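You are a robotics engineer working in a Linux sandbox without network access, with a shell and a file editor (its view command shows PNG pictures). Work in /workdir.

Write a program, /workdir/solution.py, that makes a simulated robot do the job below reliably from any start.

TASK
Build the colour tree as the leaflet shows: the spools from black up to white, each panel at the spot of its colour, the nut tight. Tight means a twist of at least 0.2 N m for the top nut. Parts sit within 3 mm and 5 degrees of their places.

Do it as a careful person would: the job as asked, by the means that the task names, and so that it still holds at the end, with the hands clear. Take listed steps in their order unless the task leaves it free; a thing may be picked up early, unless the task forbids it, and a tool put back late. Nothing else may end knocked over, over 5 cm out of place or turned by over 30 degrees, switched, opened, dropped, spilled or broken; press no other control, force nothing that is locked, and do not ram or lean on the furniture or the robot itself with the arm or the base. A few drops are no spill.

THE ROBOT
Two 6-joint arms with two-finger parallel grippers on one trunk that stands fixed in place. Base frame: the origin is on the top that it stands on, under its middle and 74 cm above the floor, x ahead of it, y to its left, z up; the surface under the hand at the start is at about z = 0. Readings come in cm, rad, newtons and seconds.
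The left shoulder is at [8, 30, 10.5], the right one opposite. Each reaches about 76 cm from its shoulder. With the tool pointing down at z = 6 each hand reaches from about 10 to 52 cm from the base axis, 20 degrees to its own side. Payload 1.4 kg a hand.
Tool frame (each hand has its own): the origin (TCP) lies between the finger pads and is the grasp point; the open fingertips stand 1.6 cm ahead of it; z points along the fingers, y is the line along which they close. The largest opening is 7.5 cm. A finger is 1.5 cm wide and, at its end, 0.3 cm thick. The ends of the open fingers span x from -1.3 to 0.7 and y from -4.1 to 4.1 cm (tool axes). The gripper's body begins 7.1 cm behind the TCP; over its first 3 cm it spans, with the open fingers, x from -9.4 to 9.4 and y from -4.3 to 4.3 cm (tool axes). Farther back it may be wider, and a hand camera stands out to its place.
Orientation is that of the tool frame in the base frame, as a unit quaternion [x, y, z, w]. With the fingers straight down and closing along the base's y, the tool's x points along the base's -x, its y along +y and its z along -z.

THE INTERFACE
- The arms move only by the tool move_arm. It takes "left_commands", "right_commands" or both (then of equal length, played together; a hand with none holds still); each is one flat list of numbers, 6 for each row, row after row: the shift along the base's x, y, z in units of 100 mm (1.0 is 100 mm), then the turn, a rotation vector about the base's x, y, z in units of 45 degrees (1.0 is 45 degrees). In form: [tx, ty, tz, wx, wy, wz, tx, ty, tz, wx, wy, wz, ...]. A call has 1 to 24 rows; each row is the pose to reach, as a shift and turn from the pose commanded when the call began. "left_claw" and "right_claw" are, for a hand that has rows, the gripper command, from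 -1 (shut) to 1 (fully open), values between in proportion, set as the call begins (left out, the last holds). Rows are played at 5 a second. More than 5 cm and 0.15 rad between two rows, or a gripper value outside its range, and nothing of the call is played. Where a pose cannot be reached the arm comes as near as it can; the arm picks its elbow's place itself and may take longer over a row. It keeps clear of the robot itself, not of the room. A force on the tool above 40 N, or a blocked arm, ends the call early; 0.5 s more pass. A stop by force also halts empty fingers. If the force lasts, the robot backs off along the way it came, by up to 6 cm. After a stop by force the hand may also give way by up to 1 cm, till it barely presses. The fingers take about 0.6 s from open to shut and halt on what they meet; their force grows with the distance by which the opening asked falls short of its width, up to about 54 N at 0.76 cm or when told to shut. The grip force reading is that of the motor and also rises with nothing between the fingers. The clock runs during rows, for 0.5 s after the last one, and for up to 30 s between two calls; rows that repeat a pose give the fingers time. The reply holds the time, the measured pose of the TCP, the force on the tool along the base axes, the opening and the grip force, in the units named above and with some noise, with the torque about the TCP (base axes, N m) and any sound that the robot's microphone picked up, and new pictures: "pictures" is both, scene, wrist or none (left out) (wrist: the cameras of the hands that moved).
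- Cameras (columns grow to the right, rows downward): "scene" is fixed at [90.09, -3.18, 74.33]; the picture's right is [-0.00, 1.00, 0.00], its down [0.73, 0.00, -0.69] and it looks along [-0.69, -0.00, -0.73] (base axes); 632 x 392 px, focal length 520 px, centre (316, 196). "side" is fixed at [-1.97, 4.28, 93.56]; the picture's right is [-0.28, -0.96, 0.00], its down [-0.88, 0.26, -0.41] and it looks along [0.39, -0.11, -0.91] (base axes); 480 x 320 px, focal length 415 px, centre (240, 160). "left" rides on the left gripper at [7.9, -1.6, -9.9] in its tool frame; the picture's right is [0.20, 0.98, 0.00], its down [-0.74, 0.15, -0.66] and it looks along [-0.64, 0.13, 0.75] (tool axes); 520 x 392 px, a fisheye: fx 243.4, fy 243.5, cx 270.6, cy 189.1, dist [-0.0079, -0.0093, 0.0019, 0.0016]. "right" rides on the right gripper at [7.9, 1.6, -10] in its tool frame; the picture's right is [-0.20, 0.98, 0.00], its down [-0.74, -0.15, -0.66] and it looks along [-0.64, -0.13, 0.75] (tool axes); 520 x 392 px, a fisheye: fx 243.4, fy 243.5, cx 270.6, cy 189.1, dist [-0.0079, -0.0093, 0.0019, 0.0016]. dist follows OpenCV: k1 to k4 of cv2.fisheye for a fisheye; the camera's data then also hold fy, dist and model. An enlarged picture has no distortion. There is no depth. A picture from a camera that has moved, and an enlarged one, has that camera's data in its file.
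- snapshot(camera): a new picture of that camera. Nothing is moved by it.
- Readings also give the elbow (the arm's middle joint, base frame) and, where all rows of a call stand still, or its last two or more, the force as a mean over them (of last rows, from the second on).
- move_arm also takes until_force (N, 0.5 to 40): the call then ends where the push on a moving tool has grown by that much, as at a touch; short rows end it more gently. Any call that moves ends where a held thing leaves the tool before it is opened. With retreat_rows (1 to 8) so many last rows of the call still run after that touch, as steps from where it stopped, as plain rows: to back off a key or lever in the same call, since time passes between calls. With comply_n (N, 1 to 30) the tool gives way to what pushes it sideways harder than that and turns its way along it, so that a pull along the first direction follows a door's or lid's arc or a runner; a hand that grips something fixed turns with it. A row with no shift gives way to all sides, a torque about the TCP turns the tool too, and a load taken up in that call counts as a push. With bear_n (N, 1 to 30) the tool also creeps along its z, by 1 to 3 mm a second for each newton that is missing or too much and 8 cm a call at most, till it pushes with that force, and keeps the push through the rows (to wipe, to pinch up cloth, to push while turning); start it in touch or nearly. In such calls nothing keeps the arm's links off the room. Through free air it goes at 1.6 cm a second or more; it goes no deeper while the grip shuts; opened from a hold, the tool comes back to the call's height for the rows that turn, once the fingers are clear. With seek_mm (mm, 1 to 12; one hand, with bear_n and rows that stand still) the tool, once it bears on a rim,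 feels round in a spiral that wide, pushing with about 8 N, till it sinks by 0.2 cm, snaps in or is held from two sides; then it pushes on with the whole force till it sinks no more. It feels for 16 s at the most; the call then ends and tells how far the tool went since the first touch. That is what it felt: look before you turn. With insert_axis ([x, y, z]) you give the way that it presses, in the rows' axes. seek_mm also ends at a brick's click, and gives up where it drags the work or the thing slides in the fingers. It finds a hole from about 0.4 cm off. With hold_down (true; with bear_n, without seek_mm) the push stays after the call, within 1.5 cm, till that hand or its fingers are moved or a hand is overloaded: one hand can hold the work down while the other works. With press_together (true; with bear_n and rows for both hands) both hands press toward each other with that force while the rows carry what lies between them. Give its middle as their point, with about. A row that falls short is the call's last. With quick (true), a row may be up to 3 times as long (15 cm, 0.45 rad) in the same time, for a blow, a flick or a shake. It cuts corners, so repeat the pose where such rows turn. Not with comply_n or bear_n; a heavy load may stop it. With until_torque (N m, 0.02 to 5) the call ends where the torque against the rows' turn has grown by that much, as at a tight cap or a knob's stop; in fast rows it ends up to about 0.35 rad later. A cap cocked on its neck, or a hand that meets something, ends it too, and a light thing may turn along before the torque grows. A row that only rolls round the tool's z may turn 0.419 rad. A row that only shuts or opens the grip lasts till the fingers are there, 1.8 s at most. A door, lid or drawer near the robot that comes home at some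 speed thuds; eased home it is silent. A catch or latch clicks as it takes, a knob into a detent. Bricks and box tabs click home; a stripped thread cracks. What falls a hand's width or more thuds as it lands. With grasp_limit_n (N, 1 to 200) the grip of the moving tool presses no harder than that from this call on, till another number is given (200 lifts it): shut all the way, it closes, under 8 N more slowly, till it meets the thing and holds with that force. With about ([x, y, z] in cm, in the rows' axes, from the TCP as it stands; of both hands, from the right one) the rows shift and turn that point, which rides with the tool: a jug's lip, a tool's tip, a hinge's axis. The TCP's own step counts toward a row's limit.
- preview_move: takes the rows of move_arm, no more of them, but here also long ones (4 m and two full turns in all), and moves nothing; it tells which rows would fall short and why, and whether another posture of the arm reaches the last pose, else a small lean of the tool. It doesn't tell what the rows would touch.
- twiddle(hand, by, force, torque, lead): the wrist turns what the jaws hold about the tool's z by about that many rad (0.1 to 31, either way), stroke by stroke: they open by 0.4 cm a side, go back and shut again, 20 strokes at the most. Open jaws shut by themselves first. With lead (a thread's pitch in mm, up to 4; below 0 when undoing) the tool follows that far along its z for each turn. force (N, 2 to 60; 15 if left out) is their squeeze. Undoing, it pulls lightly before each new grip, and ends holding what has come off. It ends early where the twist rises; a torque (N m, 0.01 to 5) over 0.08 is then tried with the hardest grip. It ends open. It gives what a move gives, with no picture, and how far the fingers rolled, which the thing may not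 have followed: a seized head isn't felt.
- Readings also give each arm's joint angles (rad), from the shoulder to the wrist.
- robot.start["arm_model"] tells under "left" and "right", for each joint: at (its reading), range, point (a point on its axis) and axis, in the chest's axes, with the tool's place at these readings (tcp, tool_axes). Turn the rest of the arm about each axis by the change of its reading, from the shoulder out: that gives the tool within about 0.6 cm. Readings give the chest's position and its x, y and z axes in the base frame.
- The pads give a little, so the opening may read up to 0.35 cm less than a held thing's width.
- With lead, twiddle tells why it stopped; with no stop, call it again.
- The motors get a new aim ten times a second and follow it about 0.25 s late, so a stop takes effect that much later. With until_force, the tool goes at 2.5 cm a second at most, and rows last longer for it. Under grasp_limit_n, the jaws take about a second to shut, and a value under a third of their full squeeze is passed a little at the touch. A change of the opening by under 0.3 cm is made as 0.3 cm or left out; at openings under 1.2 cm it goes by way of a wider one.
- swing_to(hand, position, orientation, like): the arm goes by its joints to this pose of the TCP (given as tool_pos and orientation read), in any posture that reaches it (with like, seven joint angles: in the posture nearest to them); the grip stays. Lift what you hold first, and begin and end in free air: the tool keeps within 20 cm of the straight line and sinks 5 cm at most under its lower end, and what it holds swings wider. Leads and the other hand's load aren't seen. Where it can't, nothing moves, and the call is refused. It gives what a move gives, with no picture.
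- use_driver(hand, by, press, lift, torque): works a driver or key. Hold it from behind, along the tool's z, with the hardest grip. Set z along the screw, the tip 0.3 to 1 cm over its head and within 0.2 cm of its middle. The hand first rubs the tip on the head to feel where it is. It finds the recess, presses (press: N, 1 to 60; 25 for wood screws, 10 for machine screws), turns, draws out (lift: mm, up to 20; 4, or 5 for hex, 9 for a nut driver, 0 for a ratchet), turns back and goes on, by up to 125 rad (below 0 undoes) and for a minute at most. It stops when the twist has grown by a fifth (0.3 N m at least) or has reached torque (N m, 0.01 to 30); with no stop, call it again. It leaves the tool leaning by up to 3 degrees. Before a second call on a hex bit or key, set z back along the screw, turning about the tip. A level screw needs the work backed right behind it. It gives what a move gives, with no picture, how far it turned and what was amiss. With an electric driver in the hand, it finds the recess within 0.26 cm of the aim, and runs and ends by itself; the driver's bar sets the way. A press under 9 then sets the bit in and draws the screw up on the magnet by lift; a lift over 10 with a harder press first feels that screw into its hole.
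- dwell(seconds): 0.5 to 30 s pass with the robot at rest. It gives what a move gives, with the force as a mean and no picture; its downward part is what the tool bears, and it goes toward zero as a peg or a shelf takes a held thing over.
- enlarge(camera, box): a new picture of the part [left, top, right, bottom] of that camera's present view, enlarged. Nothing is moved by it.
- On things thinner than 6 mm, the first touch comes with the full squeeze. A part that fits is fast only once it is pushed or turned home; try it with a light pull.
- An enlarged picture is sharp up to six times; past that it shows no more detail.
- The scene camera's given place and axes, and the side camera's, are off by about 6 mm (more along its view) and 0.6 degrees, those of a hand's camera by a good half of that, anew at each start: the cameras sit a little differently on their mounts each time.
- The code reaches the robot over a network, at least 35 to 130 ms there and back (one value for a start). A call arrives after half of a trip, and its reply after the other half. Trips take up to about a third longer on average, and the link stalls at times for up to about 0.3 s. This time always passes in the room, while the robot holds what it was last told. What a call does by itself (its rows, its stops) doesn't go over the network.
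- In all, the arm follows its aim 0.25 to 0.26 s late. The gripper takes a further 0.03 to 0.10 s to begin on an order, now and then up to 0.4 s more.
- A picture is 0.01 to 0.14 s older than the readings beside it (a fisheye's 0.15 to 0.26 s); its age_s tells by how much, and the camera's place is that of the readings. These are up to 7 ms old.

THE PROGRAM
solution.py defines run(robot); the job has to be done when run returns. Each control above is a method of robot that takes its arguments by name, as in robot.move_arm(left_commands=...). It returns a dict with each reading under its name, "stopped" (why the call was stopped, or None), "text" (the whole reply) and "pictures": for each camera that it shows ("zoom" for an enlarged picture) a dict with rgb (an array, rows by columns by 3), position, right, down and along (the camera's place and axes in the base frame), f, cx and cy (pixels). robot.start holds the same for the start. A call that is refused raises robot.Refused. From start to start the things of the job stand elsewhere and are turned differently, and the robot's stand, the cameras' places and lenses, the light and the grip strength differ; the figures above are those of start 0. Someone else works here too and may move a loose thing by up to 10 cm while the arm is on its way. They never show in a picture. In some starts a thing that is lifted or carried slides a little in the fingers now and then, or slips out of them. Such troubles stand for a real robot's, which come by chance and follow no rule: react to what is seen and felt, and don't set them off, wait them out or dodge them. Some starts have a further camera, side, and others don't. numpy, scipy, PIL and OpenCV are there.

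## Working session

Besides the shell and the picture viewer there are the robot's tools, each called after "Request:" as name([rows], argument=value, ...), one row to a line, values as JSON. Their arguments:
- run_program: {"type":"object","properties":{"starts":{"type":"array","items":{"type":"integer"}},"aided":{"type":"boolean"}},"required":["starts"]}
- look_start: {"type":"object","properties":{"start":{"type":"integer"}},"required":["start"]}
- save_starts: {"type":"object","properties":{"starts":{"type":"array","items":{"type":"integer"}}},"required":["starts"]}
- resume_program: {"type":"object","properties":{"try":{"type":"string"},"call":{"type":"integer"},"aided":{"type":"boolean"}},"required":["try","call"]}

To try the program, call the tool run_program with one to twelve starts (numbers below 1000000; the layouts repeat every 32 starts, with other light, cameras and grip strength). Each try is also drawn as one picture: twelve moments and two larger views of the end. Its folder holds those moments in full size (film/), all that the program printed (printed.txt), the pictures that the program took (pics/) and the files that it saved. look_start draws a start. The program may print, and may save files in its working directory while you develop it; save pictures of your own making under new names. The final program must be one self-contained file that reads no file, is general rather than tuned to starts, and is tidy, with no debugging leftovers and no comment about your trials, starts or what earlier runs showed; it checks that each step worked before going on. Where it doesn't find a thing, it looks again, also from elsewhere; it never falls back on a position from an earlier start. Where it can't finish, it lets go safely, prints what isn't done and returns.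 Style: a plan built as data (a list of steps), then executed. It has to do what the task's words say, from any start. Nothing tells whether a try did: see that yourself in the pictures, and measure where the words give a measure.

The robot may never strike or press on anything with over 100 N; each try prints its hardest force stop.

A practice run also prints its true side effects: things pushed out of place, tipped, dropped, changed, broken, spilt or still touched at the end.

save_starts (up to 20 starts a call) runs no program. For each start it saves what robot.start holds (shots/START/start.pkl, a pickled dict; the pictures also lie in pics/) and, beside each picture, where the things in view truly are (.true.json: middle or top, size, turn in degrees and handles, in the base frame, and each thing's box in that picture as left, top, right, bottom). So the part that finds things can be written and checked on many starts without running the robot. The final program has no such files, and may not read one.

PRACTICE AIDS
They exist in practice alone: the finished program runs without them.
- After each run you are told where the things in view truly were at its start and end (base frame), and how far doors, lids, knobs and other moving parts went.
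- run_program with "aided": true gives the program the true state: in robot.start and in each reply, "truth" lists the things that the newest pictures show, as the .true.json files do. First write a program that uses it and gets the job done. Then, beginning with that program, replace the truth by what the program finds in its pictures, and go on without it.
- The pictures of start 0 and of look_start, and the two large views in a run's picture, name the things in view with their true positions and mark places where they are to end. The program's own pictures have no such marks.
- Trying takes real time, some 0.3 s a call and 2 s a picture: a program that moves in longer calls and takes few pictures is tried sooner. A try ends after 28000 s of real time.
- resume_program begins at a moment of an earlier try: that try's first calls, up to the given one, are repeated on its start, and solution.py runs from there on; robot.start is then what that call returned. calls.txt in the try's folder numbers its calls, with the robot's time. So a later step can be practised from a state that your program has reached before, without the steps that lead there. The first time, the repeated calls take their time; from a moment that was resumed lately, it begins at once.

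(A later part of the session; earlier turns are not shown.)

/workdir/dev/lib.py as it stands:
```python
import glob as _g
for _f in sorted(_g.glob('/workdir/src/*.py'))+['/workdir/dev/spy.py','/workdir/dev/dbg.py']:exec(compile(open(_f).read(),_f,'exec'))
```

```bash
cd /workdir; export OMP_NUM_THREADS=1 OPENBLAS_NUM_THREADS=1
grep -h "sway" runs/039*/notes.txt | cut -c1-70 | awk '{print $3,$5,$6,$8}' | paste - - - - - | head -40; grep -h "sits.*False" runs/039*/notes.txt | cut -c1-200; python dev/mv.py 039 | cut -c1-200
```

```text
0 (3, np.float64(-0.26)) 3.02	0.01 (0, np.float64(0.06)) 1.81	-0.02 (0, np.float64(0.03)) 3.0	-0.25 (2, np.float64(-0.19)) 3.04	0.17 (1, np.float64(0.22)) 3.02
0.02 (0, np.float64(0.14)) 3.02	-0.02 (0, np.float64(0.03)) 2.62	0.02 (0, np.float64(0.02)) 3.0	-0.02 (0, np.float64(0.01)) 3.02	-0.02 (0, np.float64(-0.11)) 3.04
0.38 (3, np.float64(0.25)) 3.02	-0.33 (3, np.float64(-0.38)) 3.02	-0.33 (3, np.float64(-0.38)) 3.04	0.05 (0, np.float64(-0.1)) 3.02	-0.36 (3, np.float64(-0.38)) 3.04
-0.36 (3, np.float64(-0.38)) 3.04	-0.37 (3, np.float64(-0.38)) 3.04	-0.37 (3, np.float64(-0.38)) 3.04	0.35 (3, np.float64(0.35)) 3.04	0.18 (2, np.float64(0.13)) 3.04
-0.38 (3, np.float64(-0.38)) 3.04	0.01 (0, np.float64(-0.07)) 3.04	0.02 (0, np.float64(-0.02)) 3.0	-0.06 (0, np.float64(-0.1)) 3.02	-0.07 (0, np.float64(-0.09)) 3.02
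-0.0 (0, np.float64(-0.08)) 3.0	-0.01 (0, np.float64(-0.07)) 3.0	-0.01 (0, np.float64(-0.05)) 3.05	-0.01 (0, np.float64(-0.01)) 3.02	-0.01 (0, np.float64(-0.01)) 3.02
0.02 (0, np.float64(-0.01)) 3.0	-0.02 (0, np.float64(0.01)) 3.01	0.03 (0, np.float64(0.06)) 3.01	-0.02 (0, np.float64(0.01)) 3.03	-0.26 (2, np.float64(-0.21)) 1.81
0.2 (2, np.float64(0.24)) 1.81	0.19 (2, np.float64(0.24)) 1.81	-0.29 (3, np.float64(-0.21)) 1.81	0.03 (0, np.float64(0.1)) 1.81	0.07 (0, np.float64(0.03)) 3.0
0.02 (0, np.float64(0.01)) 3.03	0.03 (0, np.float64(0.02)) 3.04	0.04 (0, np.float64(-0.0)) 3.04	-0.02 (0, np.float64(0.08)) 3.02	-0.04 (0, np.float64(0.07)) 3.02
-0.04 (0, np.float64(-0.0)) 3.02	0.04 (0, np.float64(-0.0)) 3.02	-0.02 (0, np.float64(-0.06)) 3.01	0.02 (0, np.float64(0.15)) 3.01	-0.0 (0, np.float64(-0.01)) 3.0
0 (2, np.float64(0.22)) 1.81	-0.02 (0, np.float64(-0.02)) 3.03	-0.01 (0, np.float64(-0.01)) 3.01	-0.27 (3, np.float64(-0.3)) 3.03	-0.26 (3, np.float64(-0.34)) 3.03
-0.26 (3, np.float64(-0.34)) 3.01	-0.27 (3, np.float64(-0.34)) 3.01	-0.2 (3, np.float64(-0.34)) 3.01	0 (3, np.float64(-0.34)) 3.01	-0.38 (3, np.float64(-0.34)) 1.84
0.35 (3, np.float64(0.37)) 1.84	-0.37 (3, np.float64(-0.34)) 1.84	-0.37 (3, np.float64(-0.34)) 1.84	0.01 (0, np.float64(0.02)) 1.84	-0.03 (0, np.float64(0.0)) 2.99
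0.02 (0, np.float64(0.0)) 3.03	0.03 (0, np.float64(-0.02)) 3.03	0.02 (0, np.float64(-0.08)) 3.03	-0.34 (3, np.float64(-0.4)) 2.99	-0.34 (3, np.float64(-0.4)) 3.01
0.22 (2, np.float64(0.1)) 3.01	-0.34 (3, np.float64(-0.4)) 3.01	0.06 (0, np.float64(-0.1)) 2.99	-0.16 (0, np.float64(-0.01)) 3.02	-0.4 (3, np.float64(-0.29)) 3.02
-0.06 (0, np.float64(-0.07)) 3.02	0.05 (0, np.float64(0.0)) 2.61	-0.02 (0, np.float64(-0.02)) 2.99	-0.02 (0, np.float64(0.07)) 3.02	0.01 (0, np.float64(0.1)) 3.02
[402]  sits yellow False 0.83/410 0.80/287 0.76/393 0.13/164 0.63/158 0.74/393 [0.03 0.02 0.02] [ 3.1  0.1 -0.2]
[1240]  sits green False 0.68/1365 0.60/919 0.69/339 0.55/132 [ 0.   -0.04 -0.29] [-0.3  0.1  0.4]
[429]  sits yellow False 0.77/610 0.86/331 0.85/121 0.71/425 0.79/226 0.71/136 [-0.02 -0.01  0.  ] [ 2.7  0.1 -0.5]
039_start161 off: ['red 0.35/2']

039_start162 off: []

039_start163 off: []
  [1374] stopped in row 7 (left hand): the held thing left the tool; the commanded pose is now the 
  [1373-1374] top nut [ 13.9 -14.5   0.9]->[ 14.8 -13.    1.3] yaw -51.0->-27.0 tilt 90 hand 2->6 was held
  [1576-1577] top nut [25.1 44.2  1.3]->[25.3 44.   0.9] yaw 32.0->32.0 tilt 0 hand 1->2 was held
039_start165 off: []
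  [181-182] middle grey spool [15.9  1.9  1.2]->[22.4  1.2  1.2] yaw 74.0->75.0 tilt 0 hand 7->7
039_start167 off: ['nut 30.16/180']
  [1016] stopped in row 5 (left hand): the held thing left the tool; the commanded pose is now the 
  [1113-1114] top nut [ 31.  -20.6   1.8]->[ 31.3 -20.6   1.3] yaw 36.0->29.0 tilt 90 hand 1->1 was held
  [1129] stopped in row 15 (left hand): the held thing left the tool; the commanded pose is now the
  [1128-1129] top nut [45.1 17.2 26.5]->[36.4 39.2  0.9] yaw 57.0->136.0 tilt 180 hand 1->12 was held
039_start168 off: 12
  [139-140] dark grey spool [ 15.8 -20.6   1.2]->[ 12.7 -28.7   1.2] yaw 68.0->68.0 tilt 0 hand 23->10
039_start170 off: []

039_start171 off: []

039_start174 off: []
  [282-283] white spool [23.3 17.9  1.2]->[17.4 21.   1.2] yaw -1.0->-14.0 tilt 0 hand 12->9
039_start175 off: 9
  [278] stopped in row 7 (left hand): the held thing left the tool; the commanded pose is now the 
  [277-278] white spool [18.6 40.2  4.6]->[28.2 41.4  3.4] yaw -58.0->23.0 tilt 180 hand 1->13 was held
```

```bash
cd /workdir; sed -n '/screw the nut/,$p' runs/039_start167/notes.txt | cut -c1-220; sed -n '/screw the nut/,/see that/p' runs/039_start163/notes.txt | cut -c1-200 | head -50; sed -n '/white spool/,$p' runs/039_start175/notes.txt | cut -c1-200 | head -20
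```

```text
[984] > screw the nut on tight
[990]  loc r 0.62/170 [-0.2  0.1 -0.1] err[ 0.15  0.38 -0.12] tilt 0.1/0
[996]  loc r 0.59/156 [ 0.1  0.1 -0. ] err[ 0.17  0.42 -0.04] tilt 1.0/0
[1008]  loc l 0.70/174 [-0.1  0.2 -0.1] err[ 0.07  0.49 -0.11] tilt 0.3/0
[1015]  loc l 0.65/166 [0.  0.1 0.1] err[0.16 0.47 0.03] tilt 0.4/0
[1016] Trouble with "screw the nut on tight": the left arm was stopped in row 5 (left hand): the held thing left the tool; the commanded pose is now the measured one
[1016] regain
[1098] survey foot [0.1 0.5] 0.3 nut 0.2 base [[0.0, -0.0], [-0.3, 0.2]] t 1345
[1103]  loc r 0.75/212 [-0.2 -0.1 -0. ] err[ 0.05  0.36 -0.07] tilt 179.8/180
[1110]  loc r 0.58/156 [-0.1  0.1  0.1] err[0.08 0.42 0.03] tilt 177.8/180
[1121]  loc l 0.59/160 [ 0.3  0.  -0.2] err[ 0.16  0.37 -0.07] tilt 89.9/90
[1127]  loc l 0.53/154 [ 0.2 -0.2 -0. ] err[0.36 0.12 0.06] tilt 90.2/90
[1129] Trouble with "screw the nut on tight": the left arm was stopped in row 15 (left hand): the held thing left the tool; the commanded pose is now the measured one
[1129] regain
[1212] survey foot [0.1 0.5] 0.3 nut 0.6 base [[0.0, 0.0], [-0.2, 0.2]] t 1540
[1212] Trouble with "screw the nut on tight": no hand can reach it
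[1212] regain
[1292] survey foot [0.1 0.5] 0.3 nut 0.6 base [[0.0, 0.0], [-0.3, 0.3]] t 1667
[1297]  loc l 0.75/208 [-0.1 -0.4  0.2] err[0.28 0.5  0.13] tilt 179.8/180
[1300] Trouble with "screw the nut on tight": something is in the way of the left hand
[1300] regain
[1383] survey foot [0.1 0.5] 0.3 nut 0.6 base [[-0.0, -0.0], [-0.3, 0.3]] t 1812
[1383] Trouble with "screw the nut on tight": no hand can reach it
[1383] regain
[1464] survey foot [0.1 0.5] 0.3 nut 0.6 base [[-0.0, -0.0], [-0.3, 0.3]] t 1942
[1464] Trouble with "screw the nut on tight": no hand can reach it
[1464] Not done: screw the nut on tight; see that the red panel still stands upright; see that the orange panel still stands upright; see that the yellow panel still stands upright; see that the green panel still stands 
[1464] cpu 482
[1361] > screw the nut on tight
[1367]  loc l 0.72/174 [ 0.2  0.8 -0. ] err[-0.1  -0.35 -0.07] tilt 0.2/0
[1374] Trouble with "screw the nut on tight": the left arm was stopped in row 7 (left hand): the held thing left the tool; the commanded pose is now the measured one
[1374] regain
[1456] survey foot [-0.1 -0.4] -0.3 nut 0.6 base [[1.0, -0.2], [0.6, 0.1]] t 1728
[1462]  loc l 0.48/236 [-0.1  0.3 -0.1] err[ 0.23  0.15 -0.01] tilt 90.0/90
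[1469] locate failed nut 0.37/228
[1481] locate failed nut 0.40/196
[1481] Trouble with "screw the nut on tight": it is not where it was
[1481] regain
[1562] survey foot [-0.1 -0.4] -0.3 nut 0.2 base [[1.0, -0.2], [0.6, 0.1]] t 1894
[1567]  loc l 0.60/160 [ 0.   0.1 -0. ] err[-0.01 -0.21  0.06] tilt 90.0/90
[1573]  loc l 0.51/148 [ 0.4 -0.3 -0.1] err[ 0.38 -0.51  0.05] tilt 88.0/90
[1583]  loc l 0.71/174 [ 0.3 -0.2  0.2] err[ 0.02 -0.16  0.14] tilt 0.1/0
[1590]  loc l 0.67/166 [-0.1  0.  -0. ] err[-0.02 -0.15  0.19] tilt 0.4/0
[1599]   w 0.61/283 2 [ 0.21 -0.14 17.98] [0.5] Fz -2
[1609]   w 0.62/328 2 [ 0.12 -0.13 16.61] [1.] Fz 2
[1618]   w 0.63/328 2 [ 0.04  0.   16.72] [1.] Fz 1
[1620]   tap lag 0.32 Fz 7 [-0.01 -0.01 -0.19]
[1627]   w 0.65/332 2 [ 0.    0.01 16.16] [0.4] Fz 7
[1775] > see that the red panel still stands upright
[265] > put the white spool on the rod
[270]  loc l 0.64/166 [-0.2 -0.1 -0. ] err[-0.13  0.13 -0.01] tilt 0.1/0
[277]  loc l 0.62/162 [-0.  -0.1  0. ] err[ 0.05  0.2  -0.04] tilt 0.1/0
[278] Trouble with "put the white spool on the rod": the left arm was stopped in row 7 (left hand): the held thing left the tool; the commanded pose is now the measured one
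[278] regain
[418] survey foot [-0.  0.] -0.3 red 0.2/0 ora 0.2/0 yel 0.3/1 gre 0.2/0 blu 0.2/0 pur 0.3/0 whi MISSING dis 0.1 nut 0.1 base [[-0.0, 0.4], [-0.5, 0.2]] t 614
[418] Trouble with "put the white spool on the rod": it is not to be found
[418] regain
[550] survey foot [-0.  0.] -0.3 red 0.2/0 ora 0.3/0 yel 0.3/0 gre 0.2/0 blu 0.3/0 pur 0.4/1 whi MISSING dis 0.1 nut 0.3 base [[-0.0, 0.4], [-0.4, 0.2]] t 909
[550] Trouble with "put the white spool on the rod": it is not to be found
[550] regain
[688] survey foot [-0.  0.] -0.3 red 0.1/0 ora 0.3/0 yel 0.3/0 gre 0.2/0 blu 0.2/0 pur 0.5/1 whi MISSING dis 0.0 nut 0.1 base [[-0.0, 0.4], [-0.5, 0.3]] t 1210
[688] Trouble with "put the white spool on the rod": it is not to be found
[688] regain
[820] survey foot [-0.  0.] -0.3 red 0.2/0 ora 0.3/0 yel 0.3/0 gre 0.2/0 blu 0.2/0 pur 0.3/0 whi MISSING dis 0.1 nut 0.1 base [[-0.0, 0.4], [-0.4, 0.3]] t 1504
[820] Trouble with "put the white spool on the rod": it is not to be found
[820] regain
[951] survey foot [-0.  0.] -0.3 red 0.1/0 ora 0.3/0 yel 0.3/0 gre 0.2/0 blu 0.3/0 pur 0.4/0 whi MISSING dis 0.1 nut 0.1 base [[-0.0, 0.4], [-0.4, 0.3]] t 1782
[951] Trouble with "put the white spool on the rod": it is not to be found
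[951] Not done: put the white spool on the rod; put the yellow panel in its slot; put the orange panel in its slot; put the red panel in its slot; put the purple panel in its slot; put the blue panel 
```

```bash
cd /workdir; export OMP_NUM_THREADS=1 OPENBLAS_NUM_THREADS=1
sed -n 1,60p src/c_kin.py; cat dev/m14.py dev/m35.py; python dev/calls.py 039_start163 1364 1376 nut;  python dev/calls.py 039_start167 1009 1018 nut; python dev/calls.py 039_start167 1120 1131 nut; python dev/calls.py 039_start175 270 280 white
```

```text
# ---------------------------------------------------------------- the robot's shape and reach

BASES = dict(left=(6, 30, 10.5), right=(6, -30, 10.5))
UPPER_ARM, FOREARM, FOREARM_BEND, WRIST_LINK = 26.4, 25.225, 0.2402, 7.4
WRIST = np.array([-4.4, 0, -16.63])
LINKS = ((0, 0, 0), (2, 0, 0), (0, 0, UPPER_ARM), ry(-FOREARM_BEND) @ Z * FOREARM, (0, 0, WRIST_LINK), (0, 0, 0))
AXES = (2, 1, 1, 1, 0, 2)
LOW = np.array([-2.58, -1.535, 0.035, -1.535, -1.535, -2.059])
HIGH = np.array([2.58, 2.059, 3.054, 1.535, 1.535, 2.059])
LEVERS = np.array([40, 45, 38, 28, 22, 14])
FULL_OPENING, FINGERTIP = 7.5, 1.6
# Cuts through a finger in the tool frame: z, least x, greatest x, thickness.
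FINGER = np.array([(-6.5, -10, 0.8, 4), (-5.3, -9, 0.8, 3.2), (-4, -6, 0.8, 2.2), (-2, -4, 0.8, 1.2),
                   (0, -2.2, 0.75, 0.6), (FINGERTIP, -0.8, 0.7, 0.3)])


def chain(base, q):
    """The frames of the six links and of the tool, for one posture or a stack of them."""
    q = np.asarray(q, float)
    frames = [base]
    for joint, (axis, link) in enumerate(zip(AXES, LINKS)):
        a, b = (axis + 1) % 3, (axis + 2) % 3
        T = np.tile(pose(link), q.shape[:-1] + (1, 1))
        T[..., a, a] = T[..., b, b] = np.cos(q[..., joint])
        T[..., b, a] = np.sin(q[..., joint])
        T[..., a, b] = -T[..., b, a]
        frames.append(frames[-1] @ T)
    return frames[1:] + [frames[-1] @ pose(-WRIST)]


def posture(base, T):
    """The joint angles for a tool pose, or a stack of them; too far a pose gets a straight elbow."""
    T = inv(base) @ T
    R, w = T[..., :3, :3], T[..., :3, :3] @ WRIST + T[..., :3, 3]
    yaw = np.arctan2(w[..., 1], w[..., 0])
    c, s = np.cos(yaw)[..., None], np.sin(yaw)[..., None]
    ahead, beside = c * R[..., 0, :] + s * R[..., 1, :], c * R[..., 1, :] - s * R[..., 0, :]
    pitch = np.arctan2(ahead[..., 2], R[..., 2, 2])
    r = np.hypot(w[..., 0], w[..., 1]) - LINKS[1][0] - WRIST_LINK * np.sin(pitch)
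    z = w[..., 2] - WRIST_LINK * np.cos(pitch)
    elbow = np.arccos(np.clip((r * r + z * z - UPPER_ARM ** 2 - FOREARM ** 2) / (2 * UPPER_ARM * FOREARM), -1, 1))
    shoulder = np.arctan2(r, z) - np.arctan2(FOREARM * np.sin(elbow), UPPER_ARM + FOREARM * np.cos(elbow))
    elbow = elbow + FOREARM_BEND
    return np.stack([yaw, shoulder, elbow, wrap(pitch - shoulder - elbow),
                     -np.arcsin(beside[..., 2].clip(-1, 1)), np.arctan2(beside[..., 0], beside[..., 1])], -1)


def beads(a, b, radius):
    """Balls (x, y, z, radius) that fill the rod from a to b."""
    n = int(norm(np.subtract(b, a)) / (1.3 * radius)) + 2
    return np.c_[np.linspace(a, b, n), np.full(n, radius)]


@functools.lru_cache
def hand_balls(opening, camera_y):
    balls = [beads((-4.4, 0, -11), (-4.4, 0, -18), 3.2), beads((0, 0, -12), (6.5, camera_y, -11.5), 1.1),
             [(8.3, camera_y, -10.5, 2.0)]]
    balls += [beads((x, -4.2, -7.3), (x, 4.2, -7.3), 1.7) for x in (-8.2, -5.6, -3, -0.6)]
exec(open('dev/lib.py').read())
def world(s):
    th={}
    for f in glob.glob(f'shots/{s}/pics/*.true.json'):
        for t in json.load(open(f))['things']:th[t['name']]=t
    sc=Scene(Stub(pickle.load(open(f'shots/{s}/start.pkl','rb'))));sc.lying={n:true_pose(th[l],n) for n,l in LONG.items() if l in th}
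    sc.stands={c:sc.lying[c] for c in COLOURS if c in sc.lying};sc.fence();return sc
def desc(h):return f"{np.degrees(np.arctan2(h[0,2],-h[2,2])):.0f}{'+' if h[1,1]>0 else '-'}"
if __name__=='__main__':
  print({c:len(panel_holds(c)[0]) for c in COLOURS})
  for s in map(int,sys.argv[1:]):
    sc=world(s);o=[];t=time.time();foot=sc.lying['foot']
    for n in SPOOLS+('yellow','orange','red','purple','blue','green','disc','nut'):
        if n not in sc.lying:o.append(n[:3]+'?');continue
        try:
            if n in RADIUS:
                arm,h=choose_round_pick(sc,n);direct=rod_merit(arm,n,h).max()>0
                o.append(f"{arm.name[0]}{np.degrees(np.arccos(-h[2,2])):.0f}:{pick_merit(arm,n,sc.lying[n],h[None])[0]:.1f}"+(f"/{rod_merit(arm,n,h).max():.1f}" if direct else 'R'))
                sc.lying[n]=shifted(foot,SEAT[n]*Z)
            else:
                arm,h=choose_panel_pick(sc,n);d=f"{n[:3]} {arm.name[0]}{desc(h)}:{pick_merit(arm,n,sc.lying[n],h[None])[0]:.1f}";del sc.lying[n]
                for k in range(4):
                    m=slot_merit(arm,n,h[None])[0]
                    if m>0:break
                    arm.load,arm.grip=n,inv(h);h,P=choose_meeting(arm,sc.other(arm));arm.load=None;arm=sc.other(arm);d+=f">{arm.name[0]}{desc(h)}"
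                o.append(d+f"/{m:.1f}");sc.lying[n]=slot_pose(foot,n)
        except Trouble as e:o.append(f'{n} FAIL {e}')
    print(s,' '.join(o),round(time.time()-t))
# dry runs with fallen parts: m35.py LAYOUT name count
__name__='x'
exec(open('/workdir/dev/dry.py').read().replace("_n=__name__","_n='y'"))
s,name=int(sys.argv[1]),sys.argv[2];rng=np.random.default_rng(s)
_take=take
def take(arm,name,hold):
    T=arm.scene.lying[name];t=T@hold;o.append(f"{arm.name[0]}[{lean(T)/DEG:.0f}:{np.degrees(np.arctan2(-t[2,0],-t[2,2])):.0f}{' z%.1f'%hold[2,3] if name in COLOURS else ''}]");_take(arm,name,hold)
_sd=set_down
def set_down(arm,p):
    n=arm.load;_sd(arm,p);o.append(f"down{lean(arm.scene.lying[n])/DEG:.0f}")
_ho=hand_over
def hand_over(g):
    a=_ho(g);o.append('>'+a.name[0]+desc(inv(a.grip)));return a
for k in range(int(sys.argv[3])):
    sc=world(s);r=sc.robot=Fake(sc.robot.start);r.sc=sc;t=time.time();o=[]
    for a in sc.arms:a.errors=np.zeros(24)
    raise_hands(sc);survey(sc);sc.lying.pop(name)
    while 1:
        R=rz(rng.uniform(0,7))@(rx(rng.choice([-1,1])*np.pi/2) if name in COLOURS else ry(rng.choice([90,180] if name=='nut' else [90])*DEG))
        T=shifted(grounded(name,R),(rng.uniform(15,48),rng.uniform(-40,40),0));b=load_balls(name)
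        if clearance(at(T,b[:,:3]),b[:,3],sc.things()+FIXTURES)>0.5:break
    sc.lying[name]=T
    try:(fetch_panel if name in COLOURS else fetch_round)(sc,name);o.append('OK')
    except Trouble as e:o.append(f'FAIL {e} {[f.name for f in _tb.extract_tb(e.__traceback__)[1:4]]}')
    print(s,name,at(T,middle_of(name))[:2].round(),round(heading(T[:3,2])/DEG),'gap %.1f'%clearance(at(T,b[:,:3]),b[:,3],sc.things(name),9) if name in sc.lying or 1 else '',' '.join(o),round(time.time()-t),flush=True)
1364 l 24 [-14.7, -18.8, -12.4, 4.5, -3.3, -100.7]  | [14.13, -14.02, 8.38] [0, 1, 2] 5.14 0.1 [13.9, -14.5, 0.9] -47/0 
1365 l 1 [0.0, 0.0, 0.0, -0.0, -0.0, 0.0]  | [14.12, -14.06, 8.39] [0, 0, 1] 5.14 0.0 [13.9, -14.5, 0.9] -47/0 
1366 snapshot left [13.9, -14.5, 0.9] -47/0
1368 l 5 [0.2, 0.6, -3.1, -0.6, 0.3, -0.7]  | [14.31, -13.55, 5.41] [0, 0, 0] 5.14 0.1 [13.9, -14.5, 0.9] -47/0 
1369 l 5 [-1.1, -1.7, -2.3, -0.1, 0.2, 0.0]  | [13.03, -15.17, 2.99] [0, 1, 0] 5.14 0.1 [13.9, -14.5, 0.9] -47/0 
1370 l 2 [0.2, -0.1, 0.1, 0.4, -0.7, 1.2]  | [13.19, -15.23, 2.9] [0, 1, 0] 5.14 0.1 [13.9, -14.5, 0.9] -47/0 
1371 l 2 [0.0, -0.1, 0.2, 0.0, 0.0, -0.0]  | [13.31, -15.47, 3.21] [0, 2, -1] 5.14 0.1 [13.9, -14.5, 0.9] -47/0 
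1372 l 2 [-0.1, 0.2, -0.1, 0.0, 0.0, -0.0]  | [13.2, -15.26, 2.99] [1, -1, 1] 5.14 0.1 [13.9, -14.5, 0.9] -47/0 
1373 l 2 [0.0, 0.0, 0.0, 0.0, 0.0, 0.0] -1.0 | [13.19, -15.27, 2.97] [0, 1, 0] 2.54 30.6 [13.9, -14.5, 0.9] -51/1 
1374 l 7 [0.0, 0.1, 3.5, 0.0, 0.0, -0.0]  | [13.3, -15.37, 6.48] [1, -2, 0] 0.0 0.0 [14.8, -13.0, 1.3] -27/90 stopped in row 7 (left hand): the held thing left the tool; the comman
1375 r 2 [0.0, 0.0, 0.0, 0.0, 0.0, 0.0] 0.19999999999999996 | [24.96, -39.47, 37.29] [0, 0, 1] 4.51 0.0 [14.8, -13.0, 1.3] -27/90 
1376 l 2 [0.0, 0.0, 0.0, 0.0, 0.0, 0.0] -0.6 | [13.28, -15.37, 6.43] [0, -1, 0] 1.49 0.0 [14.8, -13.0, 1.3] -27/90 
1009 l 5 [-0.1, 0.1, -3.1, 0.0, -0.0, -0.0]  | [17.2, -1.96, 5.14] [-1, -1, 1] 4.89 0.0 [15.8, -4.3, 0.9] 47/0 
1010 l 5 [-1.4, -1.6, -2.2, 0.3, 0.1, -0.3]  | [15.71, -3.76, 3.16] [0, 1, 1] 4.89 0.0 [15.8, -4.3, 0.9] 47/0 
1011 l 2 [0.1, 0.2, -0.2, 0.0, -0.0, 0.0]  | [15.8, -3.52, 2.96] [-1, 0, 1] 4.89 0.0 [15.8, -4.3, 0.9] 47/0 
1012 l 2 [0.0, 0.0, 0.0, 0.0, 0.0, 0.0] -1.0 | [15.85, -3.49, 2.84] [-1, 0, 0] 2.7 30.9 [15.8, -4.2, 0.9] 47/0 
1013 l 7 [0.1, 0.0, 3.5, 0.0, -0.0, 0.0]  | [16.09, -3.54, 5.99] [-1, -1, -2] 2.7 30.9 [15.9, -4.3, 4.0] 47/0 
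1014 snapshot left [15.9, -4.3, 4.0] 47/0
1016 l 24 [20.7, 18.4, 21.0, -8.2, 12.7, 149.3]  | [21.53, -1.34, 8.69] [-1, 1, 0] 0.0 40.2 [21.1, -0.1, 0.9] -120/180 stopped in row 5 (left hand): the held thing left the tool; the comman
1017 r 2 [0.0, 0.0, 0.0, 0.0, 0.0, 0.0] 0.7306666666666668 | [24.3, -40.26, 36.57] [0, 0, 0] 6.5 0.1 [21.1, -0.1, 0.9] -120/180 
1018 l 2 [0.0, 0.0, 0.0, 0.0, 0.0, 0.0] -0.6 | [21.49, -1.33, 8.68] [0, 0, 0] 1.51 0.1 [21.1, -0.1, 0.9] -120/180 
1120 snapshot left [31.3, -20.6, 1.3] 29/90
1122 l 5 [0.3, -0.1, -3.1, 0.0, -0.0, 0.0]  | [29.68, -17.66, 4.48] [1, 0, 2] 4.99 0.2 [31.3, -20.6, 1.3] 29/90 
1123 l 5 [1.2, -1.9, -2.2, -0.0, -0.1, 0.0]  | [30.82, -19.5, 2.16] [-2, 3, 1] 4.99 0.2 [31.3, -20.6, 1.3] 29/90 
1124 l 2 [0.0, 0.0, 0.0, 0.0, 0.0, 0.0] -1.0 | [30.88, -19.59, 2.25] [0, 0, 2] 2.55 30.3 [31.3, -20.6, 1.3] 29/90 
1125 l 7 [0.1, 0.0, 3.5, 0.0, -0.0, 0.0]  | [31.02, -19.77, 5.34] [1, 0, -3] 2.55 30.4 [31.4, -20.8, 4.2] 29/90 
1126 snapshot left [31.4, -20.8, 4.2] 29/90
1128 l 24 [13.3, 37.5, 20.9, 21.7, -19.5, 28.4]  | [44.62, 17.51, 26.68] [3, -2, 0] 2.55 30.4 [45.1, 17.2, 26.5] 57/89 
1129 l 17 [-19.9, 21.2, -21.8, 29.4, 73.9, 4.8]  | [26.17, 38.94, 6.15] [-1, 0, 1] 0.0 0.1 [36.4, 39.2, 0.9] 136/180 stopped in row 15 (left hand): the held thing left the tool; the comma
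1130 r 2 [0.0, 0.0, 0.0, 0.0, 0.0, 0.0] 0.7386666666666666 | [24.32, -40.1, 36.26] [0, 0, -1] 6.53 0.0 [36.4, 39.2, 0.9] 136/180 
1131 l 2 [0.0, 0.0, 0.0, 0.0, 0.0, 0.0] -0.6 | [26.16, 38.93, 6.15] [0, -1, 1] 1.51 0.0 [36.4, 39.2, 0.9] 136/180 
271 l 4 [-0.3, 0.1, -3.0, 0.0, 0.0, 0.0]  | [18.48, 37.86, 4.76] [1, 0, 2] 4.94 0.1 [18.6, 40.2, 1.2] -58/0 
272 l 2 [0.2, 0.1, -0.1, 0.0, -0.0, 0.0]  | [18.78, 37.96, 4.54] [-1, -1, 1] 4.94 0.1 [18.6, 40.2, 1.2] -58/0 
273 l 4 [-0.6, 1.5, -2.4, 0.1, 0.0, 0.0]  | [18.16, 39.49, 2.21] [1, -1, 0] 4.94 0.0 [18.6, 40.2, 1.2] -58/0 
274 l 2 [0.0, 0.0, 0.0, 0.0, 0.0, 0.0] -1.0 | [18.22, 39.47, 2.18] [2, -1, 3] 2.68 32.4 [18.4, 40.1, 1.2] -58/0 
275 l 7 [0.1, 0.0, 3.5, 0.0, -0.0, 0.0]  | [18.49, 39.61, 5.54] [-1, 0, -2] 2.68 32.0 [18.7, 40.2, 4.6] -58/0 
276 snapshot left [18.7, 40.2, 4.6] -58/0
278 l 24 [14.7, -15.5, 19.9, 8.0, -9.1, -120.4]  | [26.26, 35.69, 14.85] [2, -1, -2] 0.48 0.0 [28.2, 41.4, 3.4] 23/180 stopped in row 7 (left hand): the held thing left the tool; the comman
279 r 2 [0.0, 0.0, 0.0, 0.0, 0.0, 0.0] 1.0 | [24.17, -39.92, 36.17] [1, 0, 0] 7.5 0.0 [28.2, 41.4, 3.4] 23/180 
280 l 2 [0.0, 0.0, 0.0, 0.0, 0.0, 0.0] -0.6 | [26.22, 35.68, 14.87] [0, 0, 1] 1.5 0.0 [28.2, 41.4, 3.4] 23/180 
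```

```bash
cd /workdir; cat src/e_find.py; grep -n -A22 "> put the red" runs/039_start161/notes.txt | cut -c1-200; grep -n -A3 "> see that the red" runs/039_start161/notes.txt | cut -c1-200
```

```text
# ---------------------------------------------------------------- searching the table
# Pictures are redrawn as seen from above, at the heights where a thing shows a feature.
# A template is a list of (feature, height, points, weight), tried at every place and turn.

GRID, HALF_TABLE = 0.4, 60
PLACES = np.stack(np.meshgrid(np.arange(-4, 60, GRID), np.arange(-76, 76, GRID), indexing='ij'), -1)
# How much lighter and bluer than the table a part's top looks (logarithms), and the spread of each.
LOOK = {'black': (-0.58, 0.21, 0.2, 0.11), 'dark grey': (-0.23, 0.21, 0.15, 0.1), 'middle grey': (0.17, 0.21, 0.15, 0.1),
        'light grey': (0.45, 0.22, 0.17, 0.1), 'white': (0.68, 0.24, 0.2, 0.11), 'disc': (0.48, 0.24, 0.22, 0.11),
        'nut': (0.1, -0.6, 0.5, 0.3), 'foot': (-0.45, 0.25, 0.3, 0.2)}


class Survey:
    """A view with its bird's-eye pictures; what the robot's arms hide in it is left out."""

    def __init__(self, view, arms):
        self.view, self.levels = view, {}
        coarse = np.stack(np.meshgrid(*[np.arange(3, n, 6) for n in view.size]), -1)
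        covered = hidden(view.eye + 250 * view.ray(coarse.reshape(-1, 2)), view.eye, arms + FIXTURES)
        covered = cv2.dilate(np.uint8(covered.reshape(coarse.shape[:2])), np.ones((3, 3), np.uint8))
        self.covered = cv2.resize(covered, tuple(view.size), interpolation=cv2.INTER_NEAREST)
        rgb, weight = self.level(0.0)
        logs = np.log(rgb + np.float32(5))
        usual = np.median(logs[weight > 0], axis=0) if weight.any() else 0
        step = logs - usual
        plain = np.float32((weight > 0) & (np.ptp(step, axis=-1) < 0.1) & (np.abs(step[..., 1]) < 0.5))[..., None]
        self.table = np.float32(usual + cv2.blur(step * plain, (31, 31)) / (cv2.blur(plain, (31, 31))[..., None] + 0.02))

    def level(self, z):
        """The picture drawn at this height, and how much each place in it counts."""
        if z not in self.levels:
            view, points = self.view, np.insert(PLACES, 2, z, axis=-1)
            uv, way = view.pixel(points), view.eye - points
            distance = norm(way, axis=-1)
            seen = view.holds(uv) & (way @ view.T[:3, 2] < 0) & (sample(self.covered, uv) == 0)
            weight = seen * (view.f[0] / distance / 6).clip(0, 1) * (way[..., 2] / distance * 2.5 - 0.5).clip(0, 1)
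            self.levels[z] = np.uint8(view.colour(uv)), np.uint8(255 * weight)
        rgb, weight = self.levels[z]
        return rgb, weight / np.float32(255)

    def shade(self, z):
        """How much lighter and how much bluer than the table each place is."""
        step = np.log(self.level(z)[0] + np.float32(5)) - self.table
        return step.mean(-1), step[..., 2] - step[..., 0]

    def feature(self, name, z):
        """How much each place looks like a kind of part, or like a colour (name, least strength)."""
        if name not in LOOK:
            return (likeness(self.level(z)[0], name[0]) / name[1] * 2.5 - 2).clip(0, 1)
        (light, blue), (light_is, blue_is, light_by, blue_by) = self.shade(z), LOOK[name]
        return np.exp(-0.5 * (((light - light_is) / light_by) ** 2 + ((blue - blue_is) / blue_by) ** 2))


def circles(*radii, centre=(0, 0)):
    a = np.arange(40) * np.pi / 20
    return np.concatenate([np.c_[np.cos(a), np.sin(a)] * r + centre for r in radii])


def round_template(name):
    r, z = RADIUS[name], 1.2 if name == 'nut' else HEIGHT[name]
    return [(name, z, circles(*np.linspace(0.75, r - 0.3, 4)), 1.3), (name, z, circles(r + 0.6, r + 1.1), -1.3),
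            (name, z, circles(0.1), -0.3)]


def sideways_template(name):
    r, z = RADIUS[name], round(1.7 * RADIUS[name], 1)
    return [(name, z, circles(0.3, 0.7), 0.7), (name, z, circles(r + 0.7, r + 1.2), -0.7)]


def foot_template():
    template = [('foot', FOOT_H, circles(3, 4, 5), 0.3), ('foot', FOOT_H, circles(9.5), -0.3)]
    for k, colour in enumerate(COLOURS):
        spot = (rz(k * np.pi / 3) @ X * SPOT_AT)[:2]
        template += [((colour, 0.22), FOOT_H, circles(0.2, 0.45, centre=spot), 0.15),
                     ((colour, 0.22), FOOT_H, circles(1.5, centre=spot), -0.15)]
    return template


def standing_template(colour):
    def strip(x0, x1, y=0.0):
        return np.linspace((x0, y), (x1, y), 30) - (TAB_W / 2, 0)
    tint = colour, TINT[colour][2]
    template = [(tint, 15.5, strip(0, 4), -0.1)]
    for row, cells in enumerate(CELLS[colour]):
        z, end = round(STAND_FLOOR + TAB_H + (row + 0.5) * CELL_H, 1), cells * CELL_W
        template += [(tint, z, strip(0.2, end - 0.2), 0.08 * cells),
                     (tint, z, np.r_[strip(-1.6, -0.4), strip(end + 0.4, end + 1.6)], -0.16),
                     (tint, z, np.r_[strip(0, end, -1.5), strip(0, end, 1.5)], -0.04 * cells)]
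    return template


def flat_template(colour, T):
    points = np.array(list(itertools.product(*[np.arange(-11, 11, 0.3)] * 2, [THICK / 2])))
    outside = clearance(points[:, None], 0, moved(SHAPE[colour], T))
    tint = colour, TINT[colour][2]
    return [(tint, 0.8, points[outside < 0, :2], 1.2), (tint, 0.8, points[abs(outside - 0.9) < 0.5, :2], -1.2)]


def sweep(surveys, template, turns=1, count=6):
    """The best few places and turns of a template on the table, as (score, pose)."""
    maps = {}
    for name, z in {part[:2] for part in template}:
        weights = [survey.level(z)[1] for survey in surveys]
        maps[name, z] = sum(s.feature(name, z) * w for s, w in zip(surveys, weights)) / (sum(weights) + 0.2)
    half = int(max(norm(part[2], axis=1).max() for part in template) / GRID) + 2
    scores = np.zeros((turns,) + PLACES.shape[:2], np.float32)
    for k, (key, image) in itertools.product(range(turns), maps.items()):
        kernel = np.zeros((2 * half + 1,) * 2, np.float32)
        for _, _, points, weight in (part for part in template if part[:2] == key):
            cells = np.rint(points @ rz(2 * np.pi * k / turns)[:2, :2].T / GRID).astype(int) + half
            np.add.at(kernel, tuple(cells.T), weight / len(points))
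        scores[k] += cv2.filter2D(np.float32(image), -1, kernel, borderType=cv2.BORDER_CONSTANT)
    best = np.argwhere((scores >= maximum_filter(scores, (turns // 4 + 1, 11, 11), mode='wrap')) & (scores > 0.1))
    best = best[np.argsort(-scores[tuple(best.T)])[:count]]
    return [(scores[k, i, j], pose((*PLACES[i, j], 0), rz(2 * np.pi * k / turns))) for k, i, j in best]


def examine(surveys, name, T, blockers):
    """Fits a part near T to the pictures that show that place best."""
    middle = at(T, middle_of(name))
    cell = tuple(np.rint((middle[:2] - PLACES[0, 0]) / GRID).astype(int).clip(0, np.subtract(PLACES.shape[:2], 1)))

    def clarity(survey):
        sharpness = min(survey.view.f[0] / norm(survey.view.eye - middle), 20)
        weight = survey.level(8.1 if middle[2] > 5 else 2.4)[1][cell]
        return weight and weight * sharpness * (1 - hidden(corners(name, T), survey.view.eye, blockers).mean())

    cov, met, count = resting_doubt(name, T, 0.6), 0, 20
    for survey in sorted(filter(clarity, surveys), key=clarity)[:-6:-1]:
        blur = doubt(T, 0.35, 0.5 * DEG, survey.view.eye)
        T, cov, found = refine([survey.view], model_of(name), T, cov, blur, blockers, 1)
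        met, count = met + found.support * found.count, count + found.count
    return Fit(T, cov, met, count)


def best_of(fits):
    return max(fits, key=lambda f: (f.support - 0.4) * f.count)


def propped(name, T, solids):
    """The pose T, tipped and raised as the part would come to rest on the low ones among the solids."""
    balls, middle = load_balls(name), at(T, middle_of(name))
    poses = np.array([swung(T, rz(a * DEG) @ X * tip * DEG, middle) for a in range(0, 360, 15) for tip in range(0, 40, 3)])
    points = at(poses, balls[:, :3])
    floor = np.zeros(points.shape[:2])
    for solid in (solid for solid in solids if solid.corners[:, 2].max() < 3):
        over = solid.distance(points.reshape(-1, 3) * (1, 1, 0) + solid.centre * Z).reshape(floor.shape) < 0
        floor = np.maximum(floor, over * solid.corners[:, 2].max())
    lifts = (floor + balls[:, 3] - points[..., 2]).max(1)
    return shifted(poses[lifts.argmin()], lifts.min() * Z)


def ways_to_rest(name, fallen):
    """Templates, each with the poses in which a part looks like it. One that has fallen may lie any way up."""
    if name in COLOURS:
        faces = [grounded(name, rx(side * np.pi / 2)) for side in (-1, 1) if fallen]
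        return [(standing_template(name), [pose(STAND_FLOOR * Z)]), *((flat_template(name, T), [T]) for T in faces)]
    ends = [grounded(name, ry(a * DEG)) for a in ((0, 180) if fallen and name == 'nut' else (0,))]
    sides = [grounded(name, rz(a * DEG) @ ry(np.pi / 2)) for a in range(0, 360 if name == 'nut' else 180, 30)]
    return [(round_template(name), ends), *[(sideways_template(name), sides)] * (fallen and name != 'disc')]


def candidates(surveys, name, blockers, fallen):
    """Poses in which a part may be, each with its worth."""
    for template, rests in ways_to_rest(name, fallen):
        for score, T in sweep(surveys, template, *((48, 4) if name in COLOURS else (1, 10 if name == 'nut' else 6))):
            guesses = [T @ rest for rest in rests]
            if name in COLOURS and not standing(guesses[0]):
                guesses.append(propped(name, guesses[0], blockers))
            if name in COLOURS or clearance(at(T, [0.5 * Z]), 0, blockers + FIXTURES) > 0.5:
                found = best_of(examine(surveys, name, guess, blockers) for guess in guesses)
                if name in COLOURS or found.support > 0.36:
                    yield found.support + 0.5 * score, found.T


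def find_panel(surveys, colour, blockers, fallen):
    return max([(0.55, None), *candidates(surveys, colour, blockers, colour in fallen)], key=lambda pair: pair[0])[1]


def find_on_foot(surveys, name, foot, blockers):
    """The pose of a turned part that has fallen onto the foot, where its shade may not stand out."""
    spots = [foot @ pose(rz(2 * np.pi * k / n) @ X * r + FOOT_H * Z) for r, n in ((3.2, 8), (6, 14)) for k in range(n)]
    for _, rests in ways_to_rest(name, True):
        found = best_of(examine(surveys, name, spot @ rest, blockers) for spot in spots for rest in rests)
        if found.support > 0.55:
            return examine(surveys, name, found.T, blockers).T
    return None


def find_rounds(surveys, names, foot, blockers, fallen):
    """The poses of the turned parts. The spools look alike, so the places are shared out among all."""
    places, worths, poses = [], np.zeros((len(names), 20 * len(names))), {}
    for row, name in enumerate(names):
        for worth, T in candidates(surveys, name, blockers, name in fallen):
            if worth > 0.72 and abs(T[1, 3] - foot[1, 3]) < HALF_TABLE:
                middle = at(T, middle_of(name))
                column = next((k for k, p in enumerate(places) if norm(p - middle) < 2), len(places))
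                places += [middle] * (column == len(places))
                if worth > worths[row, column]:
                    worths[row, column], poses[row, column] = worth, T
    found = {names[row]: poses[row, column] for row, column in zip(*linear_sum_assignment(-worths)) if worths[row, column]}
    on_foot = {name: find_on_foot(surveys, name, foot, blockers) for name in names if name in fallen and name not in found}
    return found | {name: T for name, T in on_foot.items() if T is not None}
73:[515] > put the red panel in its slot
74-[522]  look r 0.83/306 [-0.4  0.1 -0. ] err[ 0.55 -0.07 -0.11] tilt 1.2/2 yaw -0.0
75-[525]  loc r 0.74/216 [-0.  -0.4  0. ] err[ 0.52 -0.38 -0.12] tilt 2.0/2 yaw 0.4
76-[530]  empty True  cant 0.1
77-[532]  loc r 0.87/196 [ 0.1 -0.   0. ] err[ 0.51 -0.34 -0.02] tilt 1.0/0 yaw 0.4
78-[536]  look ss 0.72/143 0.87/136 [ 0.3 -0.3 -0.1] err[ 0.42 -0.41  0.03] tilt 77.0/77 yaw 0.1
79-[538]  loc r 0.85/192 [ 0.  -0.1 -0.1] err[ 0.2  -0.26  0.02] tilt 77.1/77 yaw 0.2
80-[542]  look ss 0.71/143 0.85/136 [ 0.2 -0.2  0. ] err[ 0.47 -0.4  -0.02] tilt 76.9/77 yaw 0.1
81-[544]  loc l 0.62/216 [ 0.1 -0.3  0. ] err[ 0.36 -0.51  0.07] tilt 77.2/77 yaw 0.1
82-[555]  look ss 0.59/142 0.79/140 [0.1 0.1 0. ] err[ 0.43 -0.42  0.08] tilt 76.9/77 yaw 0.3
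83-[557]  loc l 0.65/198 [ 0.1  0.  -0. ] err[ 0.46 -0.52  0.02] tilt 77.3/77 yaw 0.7
84-[560]  look ss 0.80/140 0.63/135 [ 0.1  0.1 -0.1] err[ 0.67 -0.47 -0.2 ] tilt 81.4/82 yaw -0.1
85-[562]  loc l 0.60/200 [ 0.  -0.  -0.1] err[ 0.67 -0.62 -0.15] tilt 82.0/82 yaw 0.0
86-[566]  look ss 0.78/140 0.62/135 [ 0.   0.1 -0.1] err[ 0.67 -0.48 -0.26] tilt 81.3/82 yaw -0.1
87-[568]  loc r 0.68/188 [-0.   0.2  0.1] err[ 0.66 -0.39 -0.12] tilt 81.8/82 yaw -0.0
88-[576]  look ss 0.74/132 0.67/128 [ 0.  -0.2 -0.1] err[ 0.56 -0.52 -0.09] tilt 80.9/82 yaw -0.2
89-[578]  loc r 0.74/142 [-0.  -0.1  0. ] err[ 0.51 -0.48 -0.04] tilt 81.6/82 yaw -0.0
90-[589]   w 0.72/259 2 [1.59 0.07 3.03] [-0.3 -0.1 -0.9] Fz 0
91-[602]   w 0.75/407 2 [-0.04 -0.    1.85] [-0.1 -0.6  0.1] Fz 2
92-[603]   tap lag 0.09 Fz 1 [-0.06 -0.02 -0.58]
93-[609]   sway -0.25 true (2, np.float64(-0.19)) w 3.04 0.79/773 0.69/285
94-[616]   sway 0.17 true (1, np.float64(0.22)) w 3.02 0.80/743 0.71/282
95-[629]  sits red True 0.72/776 0.78/1077 0.68/764 0.85/387 0.77/460 0.82/318 0.74/128 0.51/94 [-0.02  0.01  0.02] [-1.3 -0.1  0.1]
179:[1210] > see that the red panel still stands upright
180-[1217]  sits red True 0.62/925 0.61/529 0.75/871 0.67/386 0.72/292 0.62/118 [0.05 0.   0.03] [-1.6  0.2 -0.1]
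181-[1217] > see that the orange panel still stands upright
182-[1225]  sits orange True 0.73/828 0.59/853 0.88/423 0.67/158 [-0.01 -0.01  0.04] [ 0.3 -0.2  0.4]
```

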